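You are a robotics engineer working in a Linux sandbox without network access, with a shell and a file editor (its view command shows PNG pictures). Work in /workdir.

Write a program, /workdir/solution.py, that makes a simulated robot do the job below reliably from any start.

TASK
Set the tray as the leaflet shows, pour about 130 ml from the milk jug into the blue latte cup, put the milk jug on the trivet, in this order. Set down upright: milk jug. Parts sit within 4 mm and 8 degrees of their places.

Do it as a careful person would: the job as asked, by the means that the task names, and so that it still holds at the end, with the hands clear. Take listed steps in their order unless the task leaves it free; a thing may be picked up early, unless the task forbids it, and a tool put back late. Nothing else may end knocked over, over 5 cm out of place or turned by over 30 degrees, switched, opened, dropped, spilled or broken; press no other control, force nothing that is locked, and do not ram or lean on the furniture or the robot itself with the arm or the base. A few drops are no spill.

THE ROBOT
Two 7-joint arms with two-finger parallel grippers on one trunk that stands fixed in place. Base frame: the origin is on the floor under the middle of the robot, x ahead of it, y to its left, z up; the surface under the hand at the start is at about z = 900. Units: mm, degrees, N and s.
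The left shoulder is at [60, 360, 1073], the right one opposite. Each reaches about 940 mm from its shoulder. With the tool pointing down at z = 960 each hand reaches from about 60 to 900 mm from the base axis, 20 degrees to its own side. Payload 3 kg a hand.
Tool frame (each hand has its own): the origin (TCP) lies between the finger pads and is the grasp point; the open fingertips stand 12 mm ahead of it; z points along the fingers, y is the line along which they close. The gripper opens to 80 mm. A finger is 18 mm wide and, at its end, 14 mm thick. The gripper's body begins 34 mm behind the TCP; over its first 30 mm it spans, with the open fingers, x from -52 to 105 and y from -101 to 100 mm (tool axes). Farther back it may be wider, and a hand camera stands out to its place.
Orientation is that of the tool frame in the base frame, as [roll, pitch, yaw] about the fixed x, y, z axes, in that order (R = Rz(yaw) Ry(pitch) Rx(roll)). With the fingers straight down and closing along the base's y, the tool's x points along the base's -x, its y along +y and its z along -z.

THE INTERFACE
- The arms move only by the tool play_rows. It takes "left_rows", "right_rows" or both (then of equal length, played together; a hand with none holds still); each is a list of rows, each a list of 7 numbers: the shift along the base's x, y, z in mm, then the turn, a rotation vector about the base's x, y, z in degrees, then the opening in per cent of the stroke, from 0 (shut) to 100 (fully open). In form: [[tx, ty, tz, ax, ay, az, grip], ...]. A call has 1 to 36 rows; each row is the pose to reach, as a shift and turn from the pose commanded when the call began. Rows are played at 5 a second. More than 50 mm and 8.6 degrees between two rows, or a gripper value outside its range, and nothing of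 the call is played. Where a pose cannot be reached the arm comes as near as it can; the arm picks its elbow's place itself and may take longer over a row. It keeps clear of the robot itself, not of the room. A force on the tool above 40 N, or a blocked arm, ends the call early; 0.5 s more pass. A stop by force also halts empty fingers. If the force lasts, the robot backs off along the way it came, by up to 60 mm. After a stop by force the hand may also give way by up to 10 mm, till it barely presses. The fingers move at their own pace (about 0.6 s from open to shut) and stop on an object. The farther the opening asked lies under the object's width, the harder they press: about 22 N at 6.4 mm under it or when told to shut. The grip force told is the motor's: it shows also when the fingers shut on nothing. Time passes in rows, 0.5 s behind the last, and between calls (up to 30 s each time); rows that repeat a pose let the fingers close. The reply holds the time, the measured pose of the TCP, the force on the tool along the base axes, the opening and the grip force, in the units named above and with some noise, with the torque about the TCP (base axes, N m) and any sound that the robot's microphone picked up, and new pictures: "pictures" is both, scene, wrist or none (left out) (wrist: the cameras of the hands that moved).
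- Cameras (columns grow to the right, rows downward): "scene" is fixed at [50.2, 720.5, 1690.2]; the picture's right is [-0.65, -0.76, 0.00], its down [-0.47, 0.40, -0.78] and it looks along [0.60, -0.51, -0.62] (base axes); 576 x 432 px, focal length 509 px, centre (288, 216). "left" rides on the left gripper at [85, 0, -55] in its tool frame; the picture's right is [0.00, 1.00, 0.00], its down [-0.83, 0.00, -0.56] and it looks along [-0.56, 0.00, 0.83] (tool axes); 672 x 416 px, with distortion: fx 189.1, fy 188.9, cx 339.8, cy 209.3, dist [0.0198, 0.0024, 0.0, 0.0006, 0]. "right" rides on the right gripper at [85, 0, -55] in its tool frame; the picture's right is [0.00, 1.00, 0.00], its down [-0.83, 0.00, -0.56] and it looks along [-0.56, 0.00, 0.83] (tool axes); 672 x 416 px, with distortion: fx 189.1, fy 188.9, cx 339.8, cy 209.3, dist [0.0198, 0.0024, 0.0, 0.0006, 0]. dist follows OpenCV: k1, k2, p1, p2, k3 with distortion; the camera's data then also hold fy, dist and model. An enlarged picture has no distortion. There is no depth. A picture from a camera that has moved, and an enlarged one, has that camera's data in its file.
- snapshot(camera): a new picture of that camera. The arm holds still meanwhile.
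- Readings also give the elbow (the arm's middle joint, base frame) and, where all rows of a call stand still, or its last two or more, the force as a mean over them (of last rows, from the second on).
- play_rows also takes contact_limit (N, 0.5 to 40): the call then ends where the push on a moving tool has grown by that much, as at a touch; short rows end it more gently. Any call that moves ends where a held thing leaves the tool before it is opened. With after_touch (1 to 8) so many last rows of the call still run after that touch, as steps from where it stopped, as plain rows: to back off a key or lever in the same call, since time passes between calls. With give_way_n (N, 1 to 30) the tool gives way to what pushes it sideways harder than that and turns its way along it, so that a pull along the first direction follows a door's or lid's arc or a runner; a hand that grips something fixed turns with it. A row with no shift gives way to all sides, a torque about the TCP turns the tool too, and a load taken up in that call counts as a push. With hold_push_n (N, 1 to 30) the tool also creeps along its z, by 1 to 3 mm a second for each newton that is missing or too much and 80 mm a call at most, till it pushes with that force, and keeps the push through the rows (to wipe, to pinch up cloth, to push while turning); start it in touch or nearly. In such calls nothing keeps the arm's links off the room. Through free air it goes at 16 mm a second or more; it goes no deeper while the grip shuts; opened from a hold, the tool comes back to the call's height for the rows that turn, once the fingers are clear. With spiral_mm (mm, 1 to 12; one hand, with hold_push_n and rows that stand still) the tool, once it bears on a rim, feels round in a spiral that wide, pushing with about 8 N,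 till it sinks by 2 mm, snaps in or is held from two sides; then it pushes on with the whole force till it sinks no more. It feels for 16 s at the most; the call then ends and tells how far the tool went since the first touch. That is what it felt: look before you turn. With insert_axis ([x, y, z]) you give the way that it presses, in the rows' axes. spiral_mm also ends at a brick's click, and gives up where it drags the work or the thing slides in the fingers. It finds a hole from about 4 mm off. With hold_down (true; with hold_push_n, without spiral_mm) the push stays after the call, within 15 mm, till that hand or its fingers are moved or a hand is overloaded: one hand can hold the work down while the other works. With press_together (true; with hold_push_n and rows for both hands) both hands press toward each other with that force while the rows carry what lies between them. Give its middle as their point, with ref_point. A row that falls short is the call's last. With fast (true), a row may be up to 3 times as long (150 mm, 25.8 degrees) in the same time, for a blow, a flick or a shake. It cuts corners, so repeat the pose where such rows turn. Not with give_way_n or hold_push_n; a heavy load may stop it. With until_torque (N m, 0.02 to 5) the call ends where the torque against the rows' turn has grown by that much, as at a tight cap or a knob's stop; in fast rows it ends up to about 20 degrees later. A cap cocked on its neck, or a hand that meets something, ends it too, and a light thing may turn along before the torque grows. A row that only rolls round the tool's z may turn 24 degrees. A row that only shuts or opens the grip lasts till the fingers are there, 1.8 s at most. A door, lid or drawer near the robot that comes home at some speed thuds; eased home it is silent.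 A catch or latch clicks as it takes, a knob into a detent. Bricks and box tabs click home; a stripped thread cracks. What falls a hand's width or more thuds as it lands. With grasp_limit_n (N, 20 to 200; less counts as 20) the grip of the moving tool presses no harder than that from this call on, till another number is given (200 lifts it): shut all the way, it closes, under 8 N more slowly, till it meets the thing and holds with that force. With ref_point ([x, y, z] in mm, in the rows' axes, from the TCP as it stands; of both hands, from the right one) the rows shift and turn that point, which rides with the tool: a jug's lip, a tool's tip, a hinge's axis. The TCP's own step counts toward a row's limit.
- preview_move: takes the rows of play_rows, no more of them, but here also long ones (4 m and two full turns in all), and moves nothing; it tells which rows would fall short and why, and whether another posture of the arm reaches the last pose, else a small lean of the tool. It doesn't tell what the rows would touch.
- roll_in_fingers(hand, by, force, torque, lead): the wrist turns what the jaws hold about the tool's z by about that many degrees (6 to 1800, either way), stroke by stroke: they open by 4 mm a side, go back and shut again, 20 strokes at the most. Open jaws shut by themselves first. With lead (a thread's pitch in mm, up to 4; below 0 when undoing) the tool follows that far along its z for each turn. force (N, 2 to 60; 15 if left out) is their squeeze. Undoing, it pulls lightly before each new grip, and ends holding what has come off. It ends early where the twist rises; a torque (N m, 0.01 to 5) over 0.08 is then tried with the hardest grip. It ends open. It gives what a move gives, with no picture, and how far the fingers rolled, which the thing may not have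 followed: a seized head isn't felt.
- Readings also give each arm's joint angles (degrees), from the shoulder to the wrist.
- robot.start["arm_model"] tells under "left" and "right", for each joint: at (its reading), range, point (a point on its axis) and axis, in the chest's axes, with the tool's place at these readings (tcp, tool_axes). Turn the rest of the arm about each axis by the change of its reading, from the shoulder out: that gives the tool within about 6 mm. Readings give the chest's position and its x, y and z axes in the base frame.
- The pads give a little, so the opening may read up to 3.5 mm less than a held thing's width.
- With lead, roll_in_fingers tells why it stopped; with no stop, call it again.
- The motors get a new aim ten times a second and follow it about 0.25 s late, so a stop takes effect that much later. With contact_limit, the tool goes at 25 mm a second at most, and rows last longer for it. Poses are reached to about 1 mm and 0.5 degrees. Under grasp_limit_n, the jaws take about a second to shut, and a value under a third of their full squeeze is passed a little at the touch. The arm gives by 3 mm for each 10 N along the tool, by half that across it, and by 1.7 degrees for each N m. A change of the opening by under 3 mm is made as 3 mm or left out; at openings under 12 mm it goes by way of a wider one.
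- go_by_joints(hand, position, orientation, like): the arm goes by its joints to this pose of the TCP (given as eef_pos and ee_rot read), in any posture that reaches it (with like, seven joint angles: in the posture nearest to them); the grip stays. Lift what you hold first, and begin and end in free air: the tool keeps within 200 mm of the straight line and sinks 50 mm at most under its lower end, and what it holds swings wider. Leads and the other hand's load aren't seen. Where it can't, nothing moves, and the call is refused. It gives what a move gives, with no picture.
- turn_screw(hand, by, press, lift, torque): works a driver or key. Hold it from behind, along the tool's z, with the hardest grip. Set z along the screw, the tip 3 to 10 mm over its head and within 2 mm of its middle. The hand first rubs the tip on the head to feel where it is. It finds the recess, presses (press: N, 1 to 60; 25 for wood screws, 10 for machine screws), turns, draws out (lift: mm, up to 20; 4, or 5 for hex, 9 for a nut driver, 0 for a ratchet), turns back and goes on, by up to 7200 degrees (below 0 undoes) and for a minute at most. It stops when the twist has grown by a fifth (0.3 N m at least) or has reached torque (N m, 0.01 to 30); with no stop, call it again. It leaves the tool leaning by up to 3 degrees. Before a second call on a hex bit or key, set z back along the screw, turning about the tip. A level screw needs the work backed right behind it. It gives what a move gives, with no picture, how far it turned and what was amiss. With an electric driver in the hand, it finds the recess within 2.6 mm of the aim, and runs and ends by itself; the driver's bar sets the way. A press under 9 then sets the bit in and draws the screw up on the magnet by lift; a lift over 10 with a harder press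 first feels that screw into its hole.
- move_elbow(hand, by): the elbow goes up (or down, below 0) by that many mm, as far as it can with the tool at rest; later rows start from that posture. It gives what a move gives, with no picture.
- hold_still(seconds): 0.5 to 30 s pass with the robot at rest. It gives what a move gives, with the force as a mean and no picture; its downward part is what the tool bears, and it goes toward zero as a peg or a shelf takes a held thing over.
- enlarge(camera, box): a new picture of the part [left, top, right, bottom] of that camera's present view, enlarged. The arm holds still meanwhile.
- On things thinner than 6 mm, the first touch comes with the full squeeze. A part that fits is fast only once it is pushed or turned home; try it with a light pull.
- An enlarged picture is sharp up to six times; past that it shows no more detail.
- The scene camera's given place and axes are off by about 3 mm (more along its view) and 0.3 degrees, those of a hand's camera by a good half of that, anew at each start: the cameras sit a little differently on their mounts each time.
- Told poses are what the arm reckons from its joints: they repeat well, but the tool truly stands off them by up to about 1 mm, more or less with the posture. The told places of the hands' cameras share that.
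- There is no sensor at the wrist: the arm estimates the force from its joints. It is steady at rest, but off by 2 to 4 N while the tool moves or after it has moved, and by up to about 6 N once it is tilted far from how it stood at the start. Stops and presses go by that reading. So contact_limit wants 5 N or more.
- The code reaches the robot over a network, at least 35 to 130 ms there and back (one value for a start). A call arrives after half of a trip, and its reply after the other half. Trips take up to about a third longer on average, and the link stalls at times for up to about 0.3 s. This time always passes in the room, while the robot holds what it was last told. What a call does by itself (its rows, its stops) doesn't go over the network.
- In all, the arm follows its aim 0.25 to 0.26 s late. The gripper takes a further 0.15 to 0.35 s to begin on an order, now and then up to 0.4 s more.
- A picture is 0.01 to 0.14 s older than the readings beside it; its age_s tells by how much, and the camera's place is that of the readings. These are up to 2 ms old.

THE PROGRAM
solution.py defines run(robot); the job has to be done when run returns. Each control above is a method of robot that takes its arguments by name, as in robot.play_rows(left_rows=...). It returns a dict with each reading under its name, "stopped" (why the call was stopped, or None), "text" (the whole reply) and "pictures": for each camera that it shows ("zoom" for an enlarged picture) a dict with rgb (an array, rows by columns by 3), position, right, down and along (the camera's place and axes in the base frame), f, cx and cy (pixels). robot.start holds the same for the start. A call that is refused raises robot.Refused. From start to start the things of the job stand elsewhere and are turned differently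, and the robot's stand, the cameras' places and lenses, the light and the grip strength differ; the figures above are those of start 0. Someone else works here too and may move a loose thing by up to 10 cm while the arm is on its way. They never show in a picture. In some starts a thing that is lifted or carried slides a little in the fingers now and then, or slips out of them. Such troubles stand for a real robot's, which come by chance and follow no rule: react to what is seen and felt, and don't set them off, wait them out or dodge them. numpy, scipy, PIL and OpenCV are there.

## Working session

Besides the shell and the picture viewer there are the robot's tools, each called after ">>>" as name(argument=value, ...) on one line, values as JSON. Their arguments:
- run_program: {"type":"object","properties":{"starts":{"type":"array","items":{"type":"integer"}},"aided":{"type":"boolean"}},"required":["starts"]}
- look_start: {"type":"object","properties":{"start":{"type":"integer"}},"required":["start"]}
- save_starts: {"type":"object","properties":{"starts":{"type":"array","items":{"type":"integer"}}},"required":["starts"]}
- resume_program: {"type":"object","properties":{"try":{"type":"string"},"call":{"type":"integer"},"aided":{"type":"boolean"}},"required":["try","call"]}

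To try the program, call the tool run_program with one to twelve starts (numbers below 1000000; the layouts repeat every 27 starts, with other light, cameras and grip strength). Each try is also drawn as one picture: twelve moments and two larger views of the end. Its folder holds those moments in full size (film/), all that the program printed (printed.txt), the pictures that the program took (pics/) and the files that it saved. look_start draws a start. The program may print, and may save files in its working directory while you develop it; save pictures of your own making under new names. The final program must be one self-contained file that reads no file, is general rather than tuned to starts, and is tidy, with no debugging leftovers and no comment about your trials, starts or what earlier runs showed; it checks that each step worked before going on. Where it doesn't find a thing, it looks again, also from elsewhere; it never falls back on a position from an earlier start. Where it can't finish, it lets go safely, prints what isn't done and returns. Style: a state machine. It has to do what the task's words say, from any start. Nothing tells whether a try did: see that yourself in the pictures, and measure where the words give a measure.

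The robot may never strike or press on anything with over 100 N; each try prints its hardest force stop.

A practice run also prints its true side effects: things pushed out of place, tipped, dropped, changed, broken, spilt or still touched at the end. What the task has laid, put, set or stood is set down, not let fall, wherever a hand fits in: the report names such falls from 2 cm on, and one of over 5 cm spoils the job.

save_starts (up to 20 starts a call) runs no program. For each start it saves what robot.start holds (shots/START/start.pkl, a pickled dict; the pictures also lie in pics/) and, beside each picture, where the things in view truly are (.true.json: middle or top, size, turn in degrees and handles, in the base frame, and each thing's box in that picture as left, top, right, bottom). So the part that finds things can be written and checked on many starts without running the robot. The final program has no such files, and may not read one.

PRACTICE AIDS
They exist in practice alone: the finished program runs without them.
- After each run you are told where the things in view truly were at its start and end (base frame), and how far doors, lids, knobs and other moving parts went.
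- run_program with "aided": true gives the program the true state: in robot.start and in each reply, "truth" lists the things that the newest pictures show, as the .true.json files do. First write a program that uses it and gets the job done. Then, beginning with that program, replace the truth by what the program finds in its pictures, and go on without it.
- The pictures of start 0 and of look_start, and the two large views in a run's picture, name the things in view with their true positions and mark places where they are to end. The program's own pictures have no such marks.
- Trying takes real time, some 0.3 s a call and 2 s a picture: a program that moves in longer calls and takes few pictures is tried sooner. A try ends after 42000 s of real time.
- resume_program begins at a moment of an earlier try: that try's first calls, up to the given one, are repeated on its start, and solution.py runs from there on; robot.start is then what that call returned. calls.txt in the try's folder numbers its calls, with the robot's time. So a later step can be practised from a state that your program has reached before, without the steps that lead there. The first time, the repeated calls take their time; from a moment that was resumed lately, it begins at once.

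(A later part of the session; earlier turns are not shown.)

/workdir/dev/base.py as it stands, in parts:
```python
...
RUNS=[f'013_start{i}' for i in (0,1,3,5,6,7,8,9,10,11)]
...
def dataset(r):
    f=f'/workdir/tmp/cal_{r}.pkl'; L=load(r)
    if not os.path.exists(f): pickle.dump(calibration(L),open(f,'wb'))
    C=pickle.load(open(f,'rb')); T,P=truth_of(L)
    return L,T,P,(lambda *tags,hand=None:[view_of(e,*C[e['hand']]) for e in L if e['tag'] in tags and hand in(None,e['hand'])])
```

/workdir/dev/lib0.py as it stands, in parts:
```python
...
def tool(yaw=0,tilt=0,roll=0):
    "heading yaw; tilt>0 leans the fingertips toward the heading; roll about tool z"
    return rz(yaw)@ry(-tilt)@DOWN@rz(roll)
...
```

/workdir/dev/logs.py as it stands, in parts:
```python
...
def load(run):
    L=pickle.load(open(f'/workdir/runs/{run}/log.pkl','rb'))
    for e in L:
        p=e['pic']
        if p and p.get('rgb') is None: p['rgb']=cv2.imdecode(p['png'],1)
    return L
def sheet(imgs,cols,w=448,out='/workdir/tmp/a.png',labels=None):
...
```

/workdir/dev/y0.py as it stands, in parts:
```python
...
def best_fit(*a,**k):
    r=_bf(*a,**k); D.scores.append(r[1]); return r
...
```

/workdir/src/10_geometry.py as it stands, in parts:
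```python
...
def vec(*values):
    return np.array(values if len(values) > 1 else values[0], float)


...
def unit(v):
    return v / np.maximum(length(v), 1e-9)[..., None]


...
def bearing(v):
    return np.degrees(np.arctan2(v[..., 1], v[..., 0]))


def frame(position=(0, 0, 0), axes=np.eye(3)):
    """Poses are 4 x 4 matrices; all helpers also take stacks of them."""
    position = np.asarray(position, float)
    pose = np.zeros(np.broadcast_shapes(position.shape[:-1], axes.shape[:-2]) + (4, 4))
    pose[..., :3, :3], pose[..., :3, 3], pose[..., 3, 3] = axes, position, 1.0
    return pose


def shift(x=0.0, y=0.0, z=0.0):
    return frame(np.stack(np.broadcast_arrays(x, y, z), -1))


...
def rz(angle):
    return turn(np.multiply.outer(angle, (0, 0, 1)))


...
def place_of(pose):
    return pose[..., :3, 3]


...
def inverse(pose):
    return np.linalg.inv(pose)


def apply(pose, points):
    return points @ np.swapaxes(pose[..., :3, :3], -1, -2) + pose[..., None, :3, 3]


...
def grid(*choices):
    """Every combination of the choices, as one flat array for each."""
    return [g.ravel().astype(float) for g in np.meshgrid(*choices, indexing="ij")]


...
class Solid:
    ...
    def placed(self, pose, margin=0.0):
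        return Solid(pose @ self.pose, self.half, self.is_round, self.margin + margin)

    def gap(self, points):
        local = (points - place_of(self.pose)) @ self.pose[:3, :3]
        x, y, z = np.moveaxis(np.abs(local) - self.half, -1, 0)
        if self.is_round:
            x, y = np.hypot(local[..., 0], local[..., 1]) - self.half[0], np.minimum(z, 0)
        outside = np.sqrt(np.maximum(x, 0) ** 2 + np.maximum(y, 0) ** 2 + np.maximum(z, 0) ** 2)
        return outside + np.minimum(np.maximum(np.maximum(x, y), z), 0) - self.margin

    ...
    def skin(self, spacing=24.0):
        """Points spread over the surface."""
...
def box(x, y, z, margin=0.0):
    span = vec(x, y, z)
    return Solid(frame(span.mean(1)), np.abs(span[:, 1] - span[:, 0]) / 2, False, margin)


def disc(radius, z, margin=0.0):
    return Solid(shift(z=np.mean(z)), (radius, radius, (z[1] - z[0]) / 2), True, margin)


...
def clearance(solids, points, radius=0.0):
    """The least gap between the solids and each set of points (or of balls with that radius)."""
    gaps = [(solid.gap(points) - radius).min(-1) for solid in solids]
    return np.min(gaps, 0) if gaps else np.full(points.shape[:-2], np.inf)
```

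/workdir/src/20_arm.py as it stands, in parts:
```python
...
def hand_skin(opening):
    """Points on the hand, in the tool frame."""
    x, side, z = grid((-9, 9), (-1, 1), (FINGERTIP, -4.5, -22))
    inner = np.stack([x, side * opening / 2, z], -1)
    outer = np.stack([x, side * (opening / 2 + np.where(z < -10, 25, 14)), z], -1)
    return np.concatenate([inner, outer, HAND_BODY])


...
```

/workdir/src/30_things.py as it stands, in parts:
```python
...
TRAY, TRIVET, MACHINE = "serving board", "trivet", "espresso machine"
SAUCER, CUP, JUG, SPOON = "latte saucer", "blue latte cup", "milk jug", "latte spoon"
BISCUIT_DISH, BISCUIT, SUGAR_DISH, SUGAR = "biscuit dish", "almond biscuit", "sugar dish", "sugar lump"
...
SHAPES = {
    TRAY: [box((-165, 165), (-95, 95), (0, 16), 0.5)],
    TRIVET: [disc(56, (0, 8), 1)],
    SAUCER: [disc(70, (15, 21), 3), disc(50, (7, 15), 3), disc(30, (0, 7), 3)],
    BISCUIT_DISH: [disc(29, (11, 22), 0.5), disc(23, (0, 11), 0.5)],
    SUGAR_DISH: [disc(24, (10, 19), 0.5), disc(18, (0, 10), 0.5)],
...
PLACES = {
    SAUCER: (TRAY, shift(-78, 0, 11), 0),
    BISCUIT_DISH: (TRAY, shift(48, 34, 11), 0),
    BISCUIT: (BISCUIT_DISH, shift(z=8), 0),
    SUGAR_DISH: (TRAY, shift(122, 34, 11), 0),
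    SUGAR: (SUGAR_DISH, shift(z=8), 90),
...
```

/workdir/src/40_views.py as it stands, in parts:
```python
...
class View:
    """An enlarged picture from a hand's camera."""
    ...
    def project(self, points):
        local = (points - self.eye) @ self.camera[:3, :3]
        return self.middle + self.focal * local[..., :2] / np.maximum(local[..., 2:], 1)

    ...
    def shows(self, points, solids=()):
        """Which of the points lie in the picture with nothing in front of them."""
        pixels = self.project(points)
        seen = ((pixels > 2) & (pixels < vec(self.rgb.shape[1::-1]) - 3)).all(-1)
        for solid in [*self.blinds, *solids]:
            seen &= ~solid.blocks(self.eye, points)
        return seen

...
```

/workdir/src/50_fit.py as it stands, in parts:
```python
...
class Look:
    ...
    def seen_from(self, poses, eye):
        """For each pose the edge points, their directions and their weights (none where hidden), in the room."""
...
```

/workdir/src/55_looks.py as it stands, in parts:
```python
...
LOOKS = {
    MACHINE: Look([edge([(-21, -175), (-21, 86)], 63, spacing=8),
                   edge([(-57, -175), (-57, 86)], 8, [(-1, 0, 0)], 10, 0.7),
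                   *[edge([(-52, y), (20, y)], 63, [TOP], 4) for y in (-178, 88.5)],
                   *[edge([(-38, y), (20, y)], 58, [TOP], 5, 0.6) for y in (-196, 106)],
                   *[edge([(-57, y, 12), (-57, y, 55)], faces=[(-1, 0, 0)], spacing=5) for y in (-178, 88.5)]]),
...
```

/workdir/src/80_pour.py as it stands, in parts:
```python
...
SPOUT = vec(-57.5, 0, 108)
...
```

```bash
cd /workdir && ls runs/016_start0; grep -n -i "cup\|level\|jug\|trivet" runs/016_start0/dev.txt | cut -c1-200 | tail -90
```

```text
calls.txt
dev.txt
film
film.png
log.pkl
pics
printed.txt
solution.py
states.pkl
3: 16   17.7   #11 spot cup True 0.65* 0.16! 0.04! | 0.68* err [1.  1.1 1.5] tilt 0.3/0 yaw -0.1 cpu 2.1
4: 18   17.7   #13 spot jug True 0.56* 0.29! 0.26! 0.26! | 0.47* err [2.  0.3 0.5] tilt 0.1/0 yaw -1.7 cpu 5.4
13: 50   54.9   #41 spot trivet True 0.68* 0.00! | 0.66* err [-0.2  0.7 -0. ] tilt 0.1/0 cpu 0.7
101:186  221.9 approach cup right o 19.9 q [ 10  16  27 115  -6  52 -47]
102:188  227.0   #92 track cup r True 0.59/0.59 moved 1.8 err [0.7 1.7 0.2] tilt 0.6/0 yaw -1.6 
103:190  229.2   #93 track cup r True 0.68/0.75 moved 0.9 err [-4.3 -1.2  0.3] tilt 0.5/0 yaw 15.3 
104:190  229.2 take cup right o 26.0 q [ 24  48  20  66 -42  57 -87]
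105:193  233.8   TRUTH MOVED jug [765.0, -13.0, 955.0] [774.0, -15.0, 955.0] yaw -118.0 -121.0 tilt 0
106:196  237.0   #94 track cup r True 0.77/0.77 moved 1.4 err [-5.3 -3.2 -0.5] tilt 1.0/1 yaw 18.9 held o=5.9
107:196  237.0 carry cup right o 5.9 q [  18   49   24   67  -41   49 -105]
108:197  241.6 set_down cup right o 5.9 q [ 34  33  21  84 -39  72 -47]
110:199  241.6   #96 track cup r True 0.77/0.78 moved 1.2 err [-7.8  1.2  0.1] tilt 0.2/0 yaw 26.0 held o=5.9
112:204  250.1 check cup right o 19.8 q [ 38  36  21  78 -37  79 -41]
114:206  250.1   #98 track cup r True 0.74/0.75 moved 0.7 err [-9.7  2.5  0.6] tilt 0.2/0 yaw 30.9 
115:206  250.1   placed cup True [0.7 0.4 4.8 0.2] TRUE [-0.3 -0.5  0. ] yaw -26.0 tilt 0
124:224  256.8   #114 track cup lr True 0.60/0.64 moved 0.8 err [-9.1  2.9  1.5] tilt 0.1/0 yaw 30.9 
131:224  256.8   placed cup True [0.3 0.2 4.9 0.1] TRUE [-0.3 -0.5  0. ] yaw -26.0 tilt 0
132:224  256.8 approach jug right o 19.8 q [ 19 -13  17 102   4  90 -55]
133:228  271.4   #115 track jug r True 0.41/0.44 moved 8.7 err [1.6 2.1 1.1] tilt 0.5/0 yaw 1.0 
134:230  273.3   #116 track jug r True 0.51/0.51 moved 1.5 err [0.1 2.6 0.8] tilt 0.6/0 yaw 1.4 
135:230  273.3 take jug right o 39.7 q [ 17  39  10  66  -7  75 -33]
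136:234  279.1 carry jug right o 17.9 q [ 17  42  10  67  -7  72 -33]
137:235  283.4 set_down jug right o 17.9 q [27 40  2 69 -1 71 27]
138:237  285.9 check jug right o 27.7 q [27 39  2 65 -1 76 27]
139:238  285.9   #117 track jug r True 0.55/0.54 moved 3.4 err [1.2 0.6 2.5] tilt 0.3/0 yaw 0.1 
140:238  285.9 approach jug right o 27.7 q [27 39  2 65 -1 76 27]
141:241  296.8   #118 track jug r True 0.56/0.56 moved 2.6 err [ 2.3 -1.1  0.9] tilt 0.2/0 yaw 2.3 
142:244  298.9   #119 track jug r True 0.55/0.56 moved 0.6 err [ 2.5 -1.   0.7] tilt 0.1/0 yaw 3.1 
143:244  298.9 take jug right o 15.8 q [-5 43 20 92 82 75 48]
144:248  304.4   TRUTH MOVED jug [766.0, -4.0, 955.0] [770.0, -4.0, 955.0] yaw -178.0 -178.0 tilt 0
145:250  305.7   #120 track jug r True 0.57/0.58 moved 2.6 err [ 3.6 -0.9  0.9] tilt 3.5/4 yaw 1.7 held o=2.9
146:250  305.7 pour jug right o 2.9 q [-4 42 21 91 82 74 51]
147:251  305.7   #121 track cup l True 0.65/0.67 moved 1.4 err [-8.8  1.8  0.9] tilt 0.1/0 yaw 31.4 
148:251  305.7   #121 level 21.50 clear 0.267 milk 0.0 tilt 3.5 true tilt 3 o 2.9
149:253  314.0   #122 track jug r True 0.51/0.53 moved 4.5 err [ 4.2 -1.5  1.4] tilt 2.7/1 yaw 0.7 held o=2.9
150:255  318.7   #123 track cup l True 0.61/0.61 moved 0.6 err [-9.   2.2  1.3] tilt 0.2/0 yaw 31.5 
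151:255  318.7   #123 level 21.56 clear 0.260 milk 0.3 tilt 34.0 true tilt 36 o 2.9
152:257  320.2   #124 level 21.58 clear 0.262 milk 0.3 tilt 35.6 true tilt 38 o 2.9
153:259  321.2   #125 level 21.66 clear 0.268 milk 0.7 tilt 37.6 true tilt 40 o 2.9
154:261  322.3   #126 level 21.59 clear 0.250 milk 0.4 tilt 39.5 true tilt 41 o 2.9
155:263  323.4   #127 level 21.59 clear 0.265 milk 0.4 tilt 41.3 true tilt 43 o 2.9
156:265  324.4   #128 level 21.58 clear 0.249 milk 0.4 tilt 42.7 true tilt 45 o 2.9
157:267  325.5   #129 level 21.59 clear 0.249 milk 0.4 tilt 45.0 true tilt 47 o 2.9
158:269  326.6   #130 level 21.66 clear 0.256 milk 0.7 tilt 46.4 true tilt 48 o 2.9
159:271  327.7   #131 level 21.57 clear 0.251 milk 0.3 tilt 48.4 true tilt 50 o 2.9
160:273  328.8   #132 level 21.73 clear 0.237 milk 1.1 tilt 50.2 true tilt 52 o 2.9
161:275  329.8   #133 level 18.24 clear 0.253 milk -15.3 tilt 51.8 true tilt 54 o 2.9
162:277  330.9   #134 level 23.21 clear 0.172 milk 8.2 tilt 53.9 true tilt 56 o 2.9
163:279  331.9   #135 level 25.35 clear 0.187 milk 18.6 tilt 54.6 true tilt 56 o 2.9
164:281  333.0   #136 level 27.20 clear 0.248 milk 27.8 tilt 56.6 true tilt 58 o 2.9
165:283  334.1   #137 level 29.51 clear 0.207 milk 39.4 tilt 57.4 true tilt 59 o 2.9
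166:285  335.1   #138 level 31.52 clear 0.267 milk 49.8 tilt 58.5 true tilt 60 o 2.9
167:287  336.2   #139 level 33.93 clear 0.324 milk 62.4 tilt 60.2 true tilt 62 o 2.9
168:289  337.2   #140 level 36.50 clear 0.309 milk 76.2 tilt 61.3 true tilt 63 o 2.9
169:291  338.3   #141 level 38.52 clear 0.307 milk 87.2 tilt 62.5 true tilt 64 o 2.9
170:293  339.4   #142 level 39.47 clear 0.289 milk 92.5 tilt 63.8 true tilt 66 o 2.9
171:295  340.4   #143 level 41.91 clear 0.326 milk 106.2 tilt 65.1 true tilt 67 o 2.9
172:297  341.5   #144 level 44.51 clear 0.313 milk 121.1 tilt 66.8 true tilt 69 o 2.9
173:300  347.1   #145 track cup l True 0.61/0.63 moved 0.2 err [-9.4  2.2  1.4] tilt 0.2/0 yaw 32.6 
174:300  347.1   #145 level 46.08 clear 0.242 milk 130.2 tilt 0.1 true tilt 2 o 2.9
175:303  350.9   #146 track jug r True 0.56/0.56 moved 4.6 err [ 2.1 -1.1  0.6] tilt 2.3/2 yaw 1.7 held o=2.9
176:303  350.9 carry jug right o 2.9 q [  6  10  37 135 123  65  26]
177:305  361.1 set_down jug right o 2.9 q [ -7  40  17  92 114  54  34]
178:306  361.1   #147 track trivet r None  moved 0.0 err [-0.2  0.7 -0. ] tilt 0.1/0 
179:309  368.0   #149 track trivet lr True 0.52/0.52 moved 0.9 err [-0.3  1.7 -0.3] tilt 0.7/0 
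180:310  368.0   #150 track jug r True 0.66/0.66 moved 0.5 err [ 1.  -1.6  0.4] tilt 0.2/0 yaw 1.6 held o=2.9
182:314  374.3 check jug right o 16.0 q [-11  38  17  99 113  59  32]
183:315  374.3   #151 track trivet r None  moved 0.0 err [-0.3  1.7 -0.3] tilt 0.7/0 
184:320  384.7   #153 track trivet lr True 0.50/0.52 moved 1.0 err [-0.2  1.3 -1.2] tilt 1.0/0 
185:321  384.7   #154 track jug r True 0.51/0.65 moved 3.8 err [ 2.1  2.1 -0.9] tilt 0.5/0 yaw 1.8 
186:321  384.7   placed jug True [3.4 0.3 0.  0.5] TRUE [ 1.3 -5.9  0. ] yaw 0.0 tilt 0
195:339  393.4   #170 track cup lr True 0.61/0.61 moved 0.9 err [-9.5  2.6  0.9] tilt 0.1/0 yaw 30.4 
196:343  408.5   #172 track jug lr True 0.56/0.56 moved 1.9 err [1.5 0.8 0.1] tilt 0.4/0 yaw 1.7 
203:343  408.5   placed cup True [0.7 0.8 4.2 0.1] TRUE [-0.3 -0.5  0. ] yaw -26.0 tilt 0
204:343  408.5   placed jug True [4.3 1.2 0.  0.4] TRUE [ 1.3 -5.9  0. ] yaw 0.0 tilt 0
```

```bash
cd /workdir && cat dev/logs.py; cat dev/base.py | head -60; cat dev/build.sh; cat dev/pt.sh
```

```text
import pickle,cv2,numpy as np,sys
def load(run):
    L=pickle.load(open(f'/workdir/runs/{run}/log.pkl','rb'))
    for e in L:
        p=e['pic']
        if p and p.get('rgb') is None: p['rgb']=cv2.imdecode(p['png'],1)
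    return L
def sheet(imgs,cols,w=448,out='/workdir/tmp/a.png',labels=None):
    ims=[]
    for i,im in enumerate(imgs):
        im=np.clip(im,0,255).astype(np.uint8)
        if im.ndim==2: im=np.dstack([im]*3)
        im=cv2.resize(im,(w,round(w*imgs[0].shape[0]/imgs[0].shape[1])),interpolation=cv2.INTER_AREA if im.shape[1]>w else cv2.INTER_LINEAR).copy()
        if labels: cv2.putText(im,str(labels[i]),(3,13),0,0.45,(255,255,0),1)
        ims.append(im)
    while len(ims)%cols: ims.append(0*ims[0])
    cv2.imwrite(out,np.vstack([np.hstack(ims[i:i+cols]) for i in range(0,len(ims),cols)])[...,::-1])
if __name__=='__main__':
    L=load(sys.argv[1]); idx=[int(a) for a in sys.argv[3:]]
    if not idx: print([(i,e['hand'][0],e['tag']) for i,e in enumerate(L)])
    else: sheet([L[i]['pic']['rgb'] for i in idx],int(sys.argv[2]),w=min(672,1800//int(sys.argv[2])),labels=[f"{i} {L[i]['hand']} {L[i]['tag']}" for i in idx])
# offline access to src/*.py and the logs
import glob,sys,pickle,json
sys.path.insert(0,'/workdir/dev')
for f in sorted(glob.glob('/workdir/src/*.py')): exec(compile(open(f).read(),f,'exec'))
from logs import load,sheet
np.set_printoptions(precision=2,suppress=True,linewidth=200)
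SIZE_Z={TRAY:16,BOARD:19,TRIVET:8,SAUCER:21,BISCUIT_DISH:22,SUGAR_DISH:19,BISCUIT:19,SUGAR:16,SPOON:8,CUP:65,JUG:110}
OFFX={CUP:17.5,JUG:9}
def true_pose(t,lean_dir=None):
    n=t['name']; T=frame(t['centre'])
    tilt=t['tilt'] if n!=SUGAR else abs(wrapped(t['tilt'],90))
    if tilt>1 and lean_dir is not None: T=T@turn(np.cross(UP,lean_dir)*tilt)
    return T@rz(t['yaw'])@shift(-OFFX.get(n,0),0,-SIZE_Z[n]/2)
def things(e):
    tr=e.get('truth') or []
    return {t['name']:t for t in (tr['things'] if isinstance(tr,dict) else tr)}
def tool_of(e):
    s,h=e['state'],e['hand']
    return frame(s[h+'_eef_pos'],Rotation.from_euler('xyz',s[h+'_ee_rot'],degrees=True).as_matrix())
def view_of(e,offset=np.zeros(3),white=vec(190,168,130)):
    v=View(e['pic'],tool_of(e),e['state'][e['hand']+'_opening'],offset,white); v.raw=e['pic']['rgb']; return v
def overlay(v,look,pose,size=360,solids=(),margin=1.25):
    p,a,w=look.seen_from(pose[None],v.eye); ok=(w[0]>0.05)&v.shows(p[0],solids); u=v.project(p[0]); lo,hi=u.min(0),u.max(0); c=(lo+hi)/2; k=size/max((hi-lo).max()*margin,20)
    M=np.array([[k,0,size/2-k*c[0]],[0,k,size/2-k*c[1]]]); im=cv2.warpAffine((255*(v.raw/255)**0.65).astype(np.uint8),M,(size,size),flags=cv2.INTER_CUBIC)
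    for q in u[ok]: cv2.circle(im,tuple(((M[:,:2]@q+M[:,2])*16).astype(int)),20,(255,0,0),-1,cv2.LINE_AA,4)
    return im
def truth_of(L):
    T={}
    for e in L: T.update(things(e))
    P={}
    if BOARD in T: P[BOARD]=true_pose(T[BOARD]); P[BOARD][2,3]=900
    for n in SHAPES:
        if n in T and n!=BOARD:
            d=None
            if BOARD in P:
                l=apply(inverse(P[BOARD]),vec(T[n]['centre'])[None])[0]; k=int(abs(l[1])-120>abs(l[0])-155); d=P[BOARD][:3,k]*np.sign(l[k])
            P[n]=true_pose(T[n],d)
    return T,P
RUNS=[f'013_start{i}' for i in (0,1,3,5,6,7,8,9,10,11)]
def calibration(L):
    out={}
    for h in('left','right'):
        e=[e for e in L if e['hand']==h and e['tag']=='fingers'][0]; v=view_of(e); v.blinds=[]
        Q,s=fit(OPEN_FINGERS,v.tool@shift(*grid(*[(-3,0,3)]*3)),[v],1.5,vec(4,4,4,.01,.01,.01),drift=0)
        w=view_of([e for e in L if e['hand']==h and e['tag']=='wide'][0],white=np.ones(3)); x,y=grid(np.arange(480,860,8),np.arange(-400,420,8)); p=np.stack([x,y,0*x+900],-1); p=p[w.shows(p)]
        c=w.colours(w.project(p)); white=np.median(c[c.sum(1)>np.percentile(c.sum(1),55)],0)
        out[h]=(-place_of(inverse(v.tool)@Q[np.argmax(s)]),white)
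    return out
import os
def dataset(r):
    f=f'/workdir/tmp/cal_{r}.pkl'; L=load(r)
    if not os.path.exists(f): pickle.dump(calibration(L),open(f,'wb'))
    C=pickle.load(open(f,'rb')); T,P=truth_of(L)
    return L,T,P,(lambda *tags,hand=None:[view_of(e,*C[e['hand']]) for e in L if e['tag'] in tags and hand in(None,e['hand'])])
#!/bin/bash
# build.sh [extra files] -> solution.py
cd /workdir; python3 - "$@" <<'P'
import sys,glob
fs=sorted(glob.glob('src/*.py'))+['dev/'+a for a in sys.argv[1:]]
open('solution.py','w').write('\n\n\n'.join(open(f).read().strip('\n') for f in fs)+'\n')
P
python3 -m py_compile solution.py
cd /workdir; export OMP_NUM_THREADS=1 OPENBLAS_NUM_THREADS=1
(python3 ${1:-dev/plan_test.py} $(seq 0 13) > tmp/o1 2>&1 &  python3 ${1:-dev/plan_test.py} $(seq 14 26) > tmp/o2 2>&1; wait); cat tmp/o1 tmp/o2 | cut -c1-200 | uniq | sed 's/Done, with.*//' | paste -s -d' ' | sed 's/ calls [0-9]* relax [0-9]* t [0-9]* cpu \([0-9]*\) */\n/g; s/  */ /g' | cut -c1-330
```

```bash
cd /workdir && cat > dev/b2.py <<'E'
# offline access to src/*.py and the y0 logs
import glob,sys,pickle,json,os
sys.path.insert(0,'/workdir/dev')
for f in sorted(glob.glob('/workdir/src/*.py')): exec(compile(open(f).read(),f,'exec'))
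from logs import load,sheet
np.set_printoptions(precision=2,suppress=True,linewidth=200)
SIZE_Z={TRAY:16,TRIVET:8,SAUCER:21,BISCUIT_DISH:22,SUGAR_DISH:19,BISCUIT:19,SUGAR:16,SPOON:8,CUP:65,JUG:110}
OFFX={CUP:17.5,JUG:9}
NAME={'tray':TRAY,'trivet':TRIVET,'saucer':SAUCER,'green':BISCUIT_DISH,'blue':SUGAR_DISH,'biscuit':BISCUIT,'lump':SUGAR,'spoon':SPOON,'cup':CUP,'jug':JUG}
def things(e):
    tr=e.get('truth') or []
    return {t['name']:t for t in (tr['things'] if isinstance(tr,dict) else tr)}
def true_pose(t): return frame(t['centre'])@rz(t['yaw'])@shift(-OFFX.get(t['name'],0),0,-SIZE_Z[t['name']]/2)
def tool_of(e):
    s,h=e['state'],e['hand']
    return frame(s[h+'_eef_pos'],Rotation.from_euler('xyz',s[h+'_ee_rot'],degrees=True).as_matrix())
def view_of(e):
    v=View(e['pic'],tool_of(e),e['state'][e['hand']+'_opening'],e['offset'],e['white']); v.raw=e['pic']['rgb']; return v
def blinds_of(e,name):
    return [s.placed(P) for n,P in e['beliefs'].items() if n not in(name,PLACES.get(name,(None,))[0]) for s in SHAPES[n]]
def overlay(v,look,poses,size=440,solids=(),margin=1.15,around=None,gamma=0.65):
    poses=np.reshape(poses,(-1,4,4))
    u=v.project(look.seen_from(poses[:1],v.eye)[0][0] if around is None else around); lo,hi=u.min(0),u.max(0); c=(lo+hi)/2; k=size/max((hi-lo).max()*margin,20)
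    M=np.array([[k,0,size/2-k*c[0]],[0,k,size/2-k*c[1]]]); im=cv2.warpAffine((255*(v.raw/255)**gamma).astype(np.uint8),M,(size,size),flags=cv2.INTER_CUBIC)
    for P,col in zip(poses,((255,0,0),(0,255,0),(255,255,0))):
        p,a,w=look.seen_from(P[None],v.eye); ok=(w[0]>0.05)&v.shows(p[0],solids); u=v.project(p[0])
        for q in u[ok]: cv2.circle(im,tuple(((M[:,:2]@q+M[:,2])*16).astype(int)),20,col,-1,cv2.LINE_AA,4)
    return im
E
cat > dev/ov.py <<'E'
# ov.py RUN thing idx... : truth (red) and later belief (green) on the pictures
from b2 import *
L=load(sys.argv[1]); n=NAME[sys.argv[2]]; ims=[]; lab=[]
for i in map(int,sys.argv[3:]):
    e=L[i]; T={}
    for f in L[:i+1]: T.update(things(f))
    j=i+1
    while j<len(L)-1 and L[j]['call']==L[j-1]['call']+1 and L[j]['hand']!=e['hand'] and L[j]['tag']==e['tag']: j+=1
    B=L[min(j,len(L)-1)]['beliefs'].get(n)
    ims.append(overlay(view_of(e),LOOKS[n],[true_pose(T[n])]+([B] if B is not None else []),solids=blinds_of(e,n))); lab.append(f"{i} {e['hand']} {e['tag']}")
sheet(ims,min(len(ims),4),w=440,labels=lab)
E
export OMP_NUM_THREADS=1 OPENBLAS_NUM_THREADS=1; python3 dev/ov.py 016_start0 cup 10 92 93 94 96 98 114 121
```

```text
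(no output)
```

View /workdir/tmp/a.png

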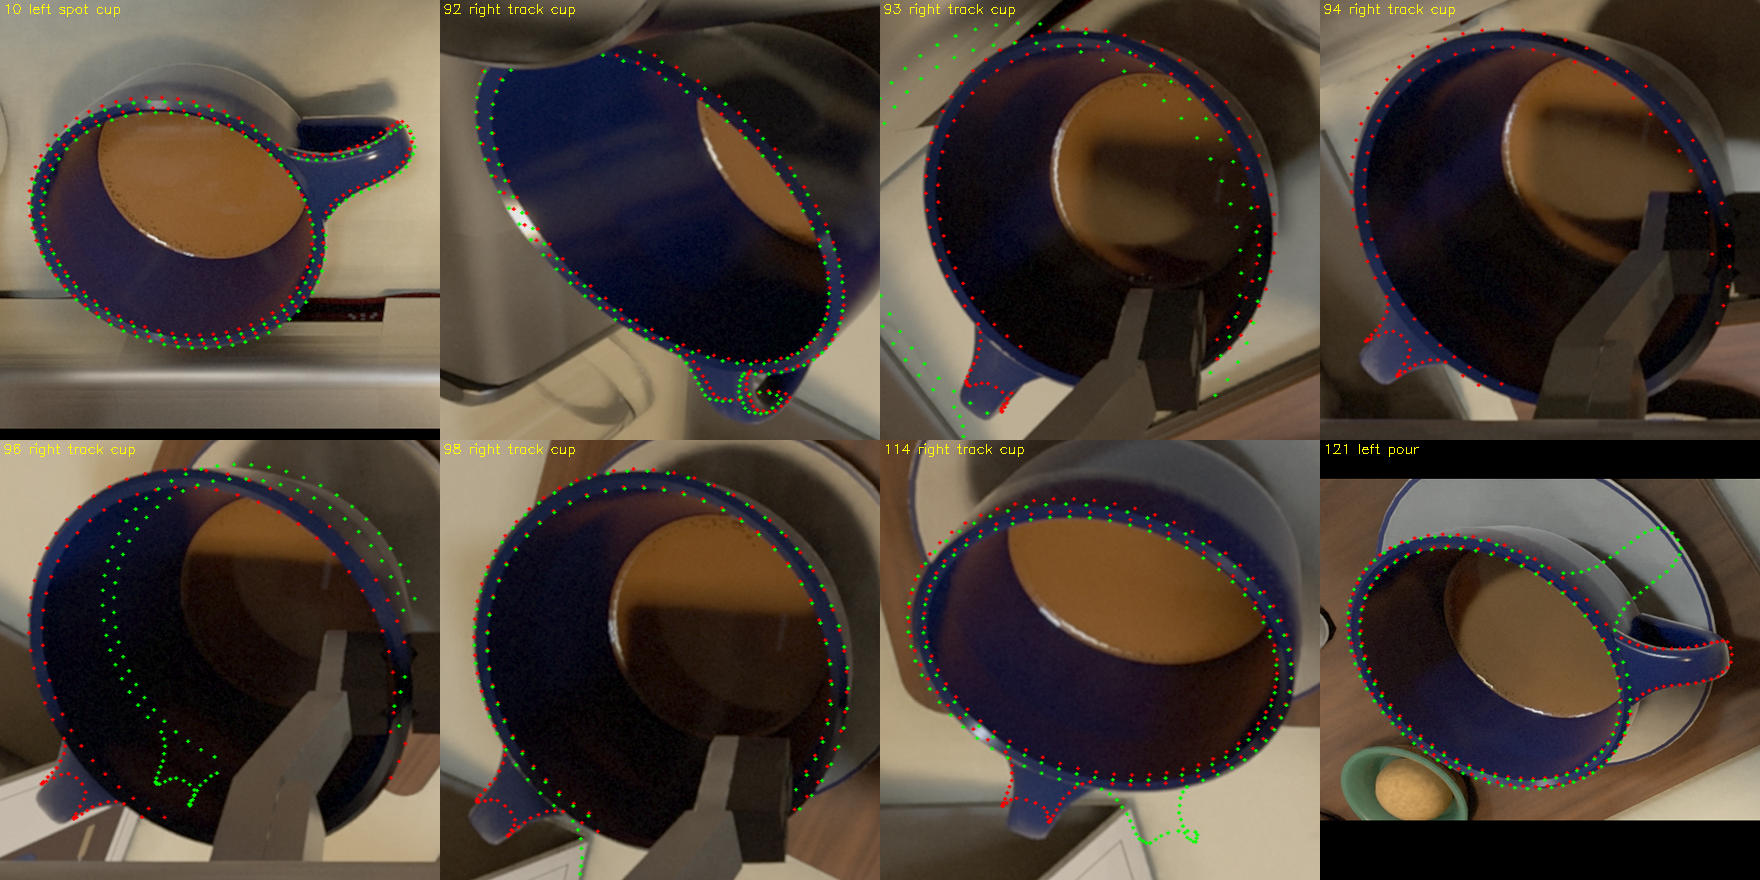

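```bash
cd /workdir && sed -i 's/^SIZE_Z={TRAY:16,BOARD:19,/BOARD="wooden board"\nSIZE_Z={TRAY:16,BOARD:19,/' dev/base.py && python3 - <<'E'
import pickle
L=pickle.load(open('runs/013_start0/log.pkl','rb'))
print([(i,e['hand'][0],e['tag']) for i,e in enumerate(L)])
tr=L[0]['truth']; print([(t['name'],t['size']) for t in (tr['things'] if isinstance(tr,dict) else tr)])
E
ls runs
```

```text
[(0, 'l', 'wide'), (1, 'l', 'fingers'), (2, 'r', 'wide'), (3, 'r', 'fingers'), (4, 'l', 'serving board'), (5, 'l', 'back'), (6, 'l', 'fingers'), (7, 'l', 'blue latte cup'), (8, 'l', 'milk jug'), (9, 'r', 'serving board'), (10, 'r', 'back'), (11, 'r', 'fingers'), (12, 'r', 'blue latte cup'), (13, 'r', 'milk jug'), (14, 'l', 'tile'), (15, 'l', 'tile'), (16, 'l', 'tile3'), (17, 'l', 'latte saucer'), (18, 'l', 'biscuit dish'), (19, 'l', 'sugar dish'), (20, 'l', 'almond biscuit'), (21, 'l', 'sugar lump'), (22, 'l', 'latte spoon'), (23, 'l', 'trivet'), (24, 'l', 'fingers'), (25, 'r', 'tile'), (26, 'r', 'tile'), (27, 'r', 'tile3'), (28, 'r', 'latte saucer'), (29, 'r', 'biscuit dish'), (30, 'r', 'sugar dish'), (31, 'r', 'almond biscuit'), (32, 'r', 'sugar lump'), (33, 'r', 'latte spoon'), (34, 'r', 'trivet'), (35, 'r', 'fingers')]
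[('serving board', [330.0, 190.0, 16.0]), ('latte saucer', [140.0, 140.0, 21.0]), ('blue latte cup', [135.0, 100.0, 65.0]), ('biscuit dish', [58.0, 58.0, 22.0]), ('sugar dish', [48.0, 48.0, 19.0]), ('almond biscuit', [33.0, 33.0, 19.0]), ('sugar lump', [16.0, 16.0, 16.0]), ('latte spoon', [120.0, 22.0, 8.0]), ('milk jug', [133.0, 88.0, 110.0]), ('trivet', [112.0, 112.0, 8.0])]
002_start1
004_start0
005_start0
006_start0
007_start0
008_start0
009_start0
010_start0
011_start0
012_start0
013_start0
013_start1
013_start10
013_start11
013_start2
013_start3
013_start4
013_start5
013_start6
013_start7
013_start8
013_start9
014_start0
015_start0
016_start0
```

```bash
cd /workdir && export OMP_NUM_THREADS=1 OPENBLAS_NUM_THREADS=1; cat > tmp/h1.py <<'E'
import sys; sys.path.insert(0,'dev')
from base import *
ims=[]; lab=[]
def rect(v,P,plane):
    # picture of the handle, with a grid of the plane y=0 of the cup
    pts=apply(P,np.stack(grid((40,92),(-10,10),(10,72)),-1)); u=v.project(pts); lo,hi=u.min(0),u.max(0); c=(lo+hi)/2; size=300; k=size/(hi-lo).max()
    M=np.array([[k,0,size/2-k*c[0]],[0,k,size/2-k*c[1]]]); im=cv2.warpAffine((255*(v.raw/255)**0.55).astype(np.uint8),M,(size,size),flags=cv2.INTER_CUBIC)
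    p,a,w=LOOKS[CUP].seen_from(P[None],v.eye)
    for q in v.project(p[0])[w[0]>0.05]: cv2.circle(im,tuple(((M[:,:2]@q+M[:,2])*16).astype(int)),20,(255,0,0),-1,cv2.LINE_AA,4)
    return im
for r in RUNS[:9]:
    L,T,P,V=dataset(r); vs=V(CUP)
    Q,s=best_fit(LOOKS[CUP],P[CUP][None],vs,1.5,vec(3,3,1,.3,.3,1))
    for v in vs:
        e=apply(inverse(Q),v.eye[None])[0]; ims.append(rect(v,Q,0)); lab.append('az %.0f el %.0f'%(bearing(e),np.degrees(np.arcsin(unit(e-(0,0,55))[2]))))
sheet(ims,6,w=300,labels=lab)
E
python3 tmp/h1.py
```

```text
(no output)
```

View /workdir/tmp/a.png

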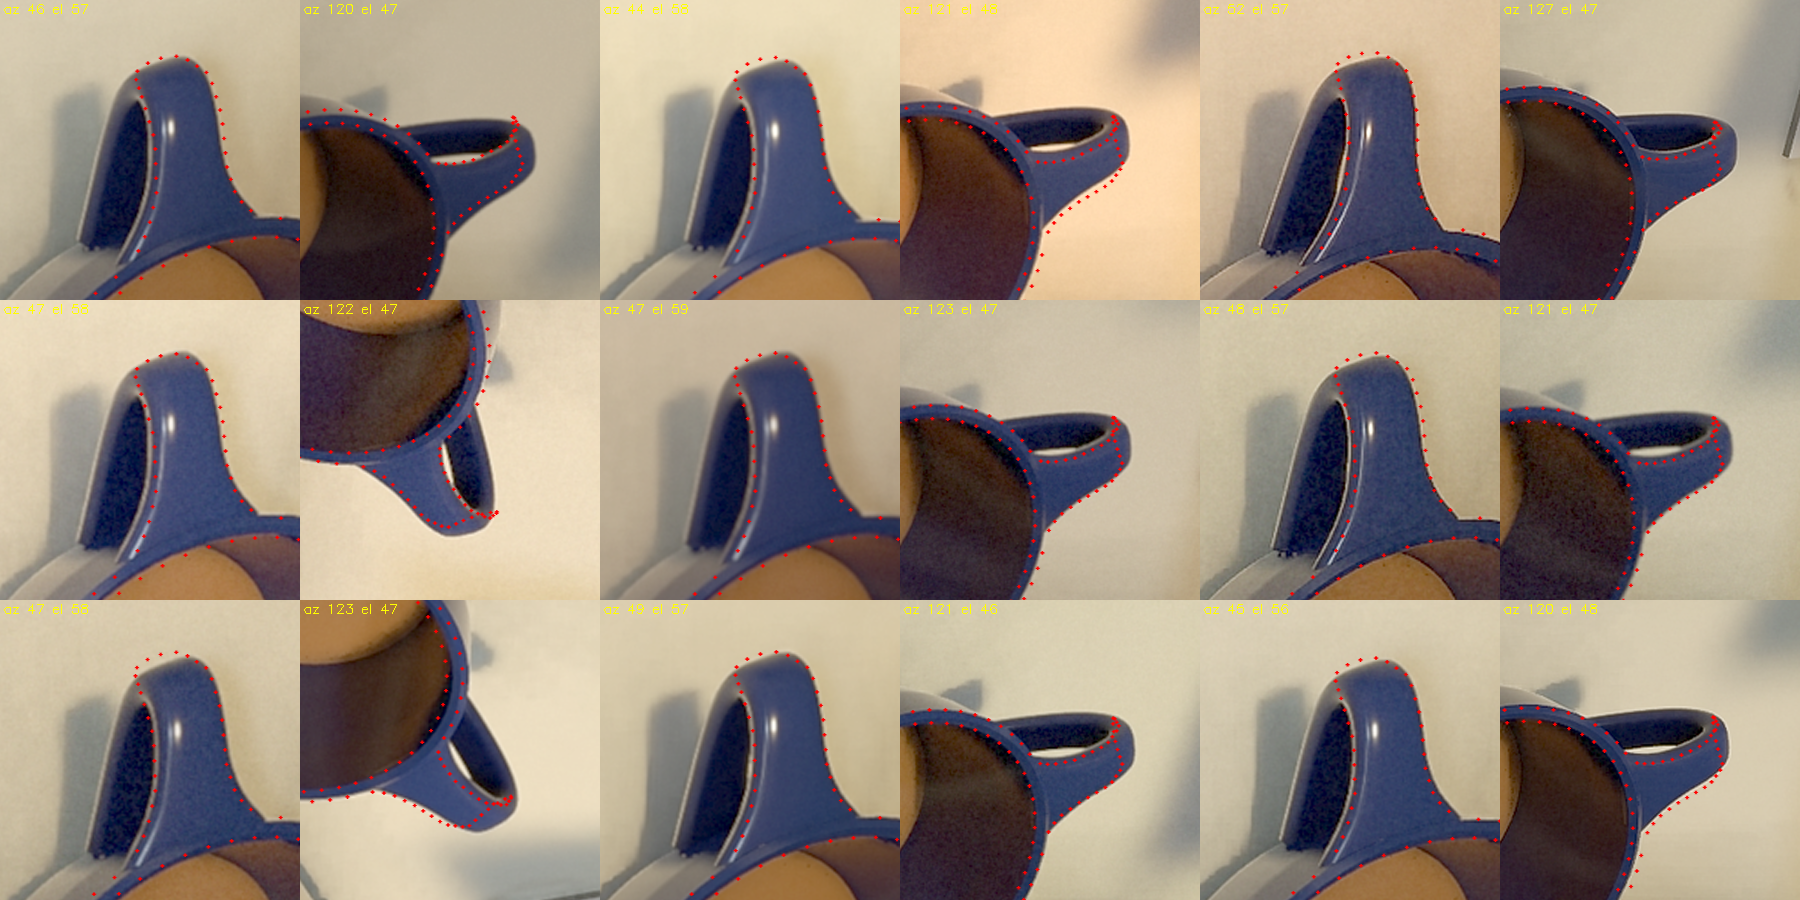

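```bash
cd /workdir && export OMP_NUM_THREADS=1 OPENBLAS_NUM_THREADS=1; sed -n 188,197p runs/016_start0/calls.txt | cut -c1-250; cat > tmp/h2.py <<'E'
import sys; sys.path.insert(0,'dev')
from b2 import *
L=load('016_start0'); e=L[93]; T={}
for f in L[:94]: T.update(things(f))
J=true_pose(T[JUG]); tool=tool_of(e); print(T[JUG]); print(tool); print('belief jug',place_of(e['beliefs'][JUG]),place_of(J))
parts=[box((-20, 20), (-101, 101), (-34, -56)),box((-30, 30), (-101, 101), (-56, -112)),box((-52, -30), (-18, 18), (-45, -80)),box((30, 105), (-18, 18), (-45, -80)),disc(50, (-230, -112)),box((-25, 25), (-95, -50), (-115, -160))]
for d in (0,16,32):
    P=tool@shift(z=d)
    print(d,[[round(float(s.placed(J).gap(apply(P,p.skin(3))).min()+3),1) for s in SHAPES[JUG]] for p in parts], clearance([s.placed(J) for s in SHAPES[JUG]],apply(P,hand_skin(26))))
print(apply(inverse(tool@shift(z=32)),apply(J,np.array([SPOUT,(0,0,110)]))))
E
python3 tmp/h2.py
```

```text
188 227.1 s enlarge
189 229.2 s play_rows
190 229.3 s enlarge
191 231.3 s play_rows
192 232.0 s play_rows
193 233.8 s play_rows
194 235.6 s play_rows
195 237.0 s play_rows
196 237.0 s enlarge
197 241.6 s play_rows
{'name': 'milk jug', 'centre': [765.0, -13.0, 955.0], 'size': [133.0, 88.0, 110.0], 'yaw': -118.0, 'tilt': 0, 'foot_top_z': [900.0, 1010.0], 'handles': [[735.0, -70.0, 966.0]]}
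[[  0.71  -0.57   0.42 739.8 ]
 [ -0.58  -0.81  -0.1   83.5 ]
 [  0.4   -0.17  -0.9  991.  ]
 [  0.     0.     0.     1.  ]]
belief jug [771.43  -4.85 900.54] [769.23  -5.05 900.  ]
0 [[55.7, 30.4, 67.3, 58.2], [77.3, 44.4, 74.4, 70.2], [93.3, 83.3, 139.1, 105.1], [75.6, 40.1, 88.8, 50.1], [135.1, 100.7, 134.1, 118.2], [167.1, 135.7, 192.2, 135.3]] 23.180560078698903
16 [[39.8, 22.0, 60.1, 48.3], [61.3, 29.4, 62.8, 56.5], [82.0, 77.5, 134.6, 98.1], [60.5, 25.3, 81.6, 34.1], [119.2, 85.0, 120.9, 102.4], [153.3, 123.0, 182.9, 121.1]] 17.216366475225442
32 [[24.1, 15.5, 53.6, 41.4], [45.3, 16.2, 53.6, 44.1], [72.3, 72.1, 130.8, 91.7], [45.5, 10.9, 76.7, 18.1], [103.4, 69.3, 108.3, 86.6], [139.7, 110.9, 174.6, 107.3]] 7.9576546832545
[[ 68.72  -4.42 -19.45]
 [ 80.03  51.42 -27.5 ]]
```

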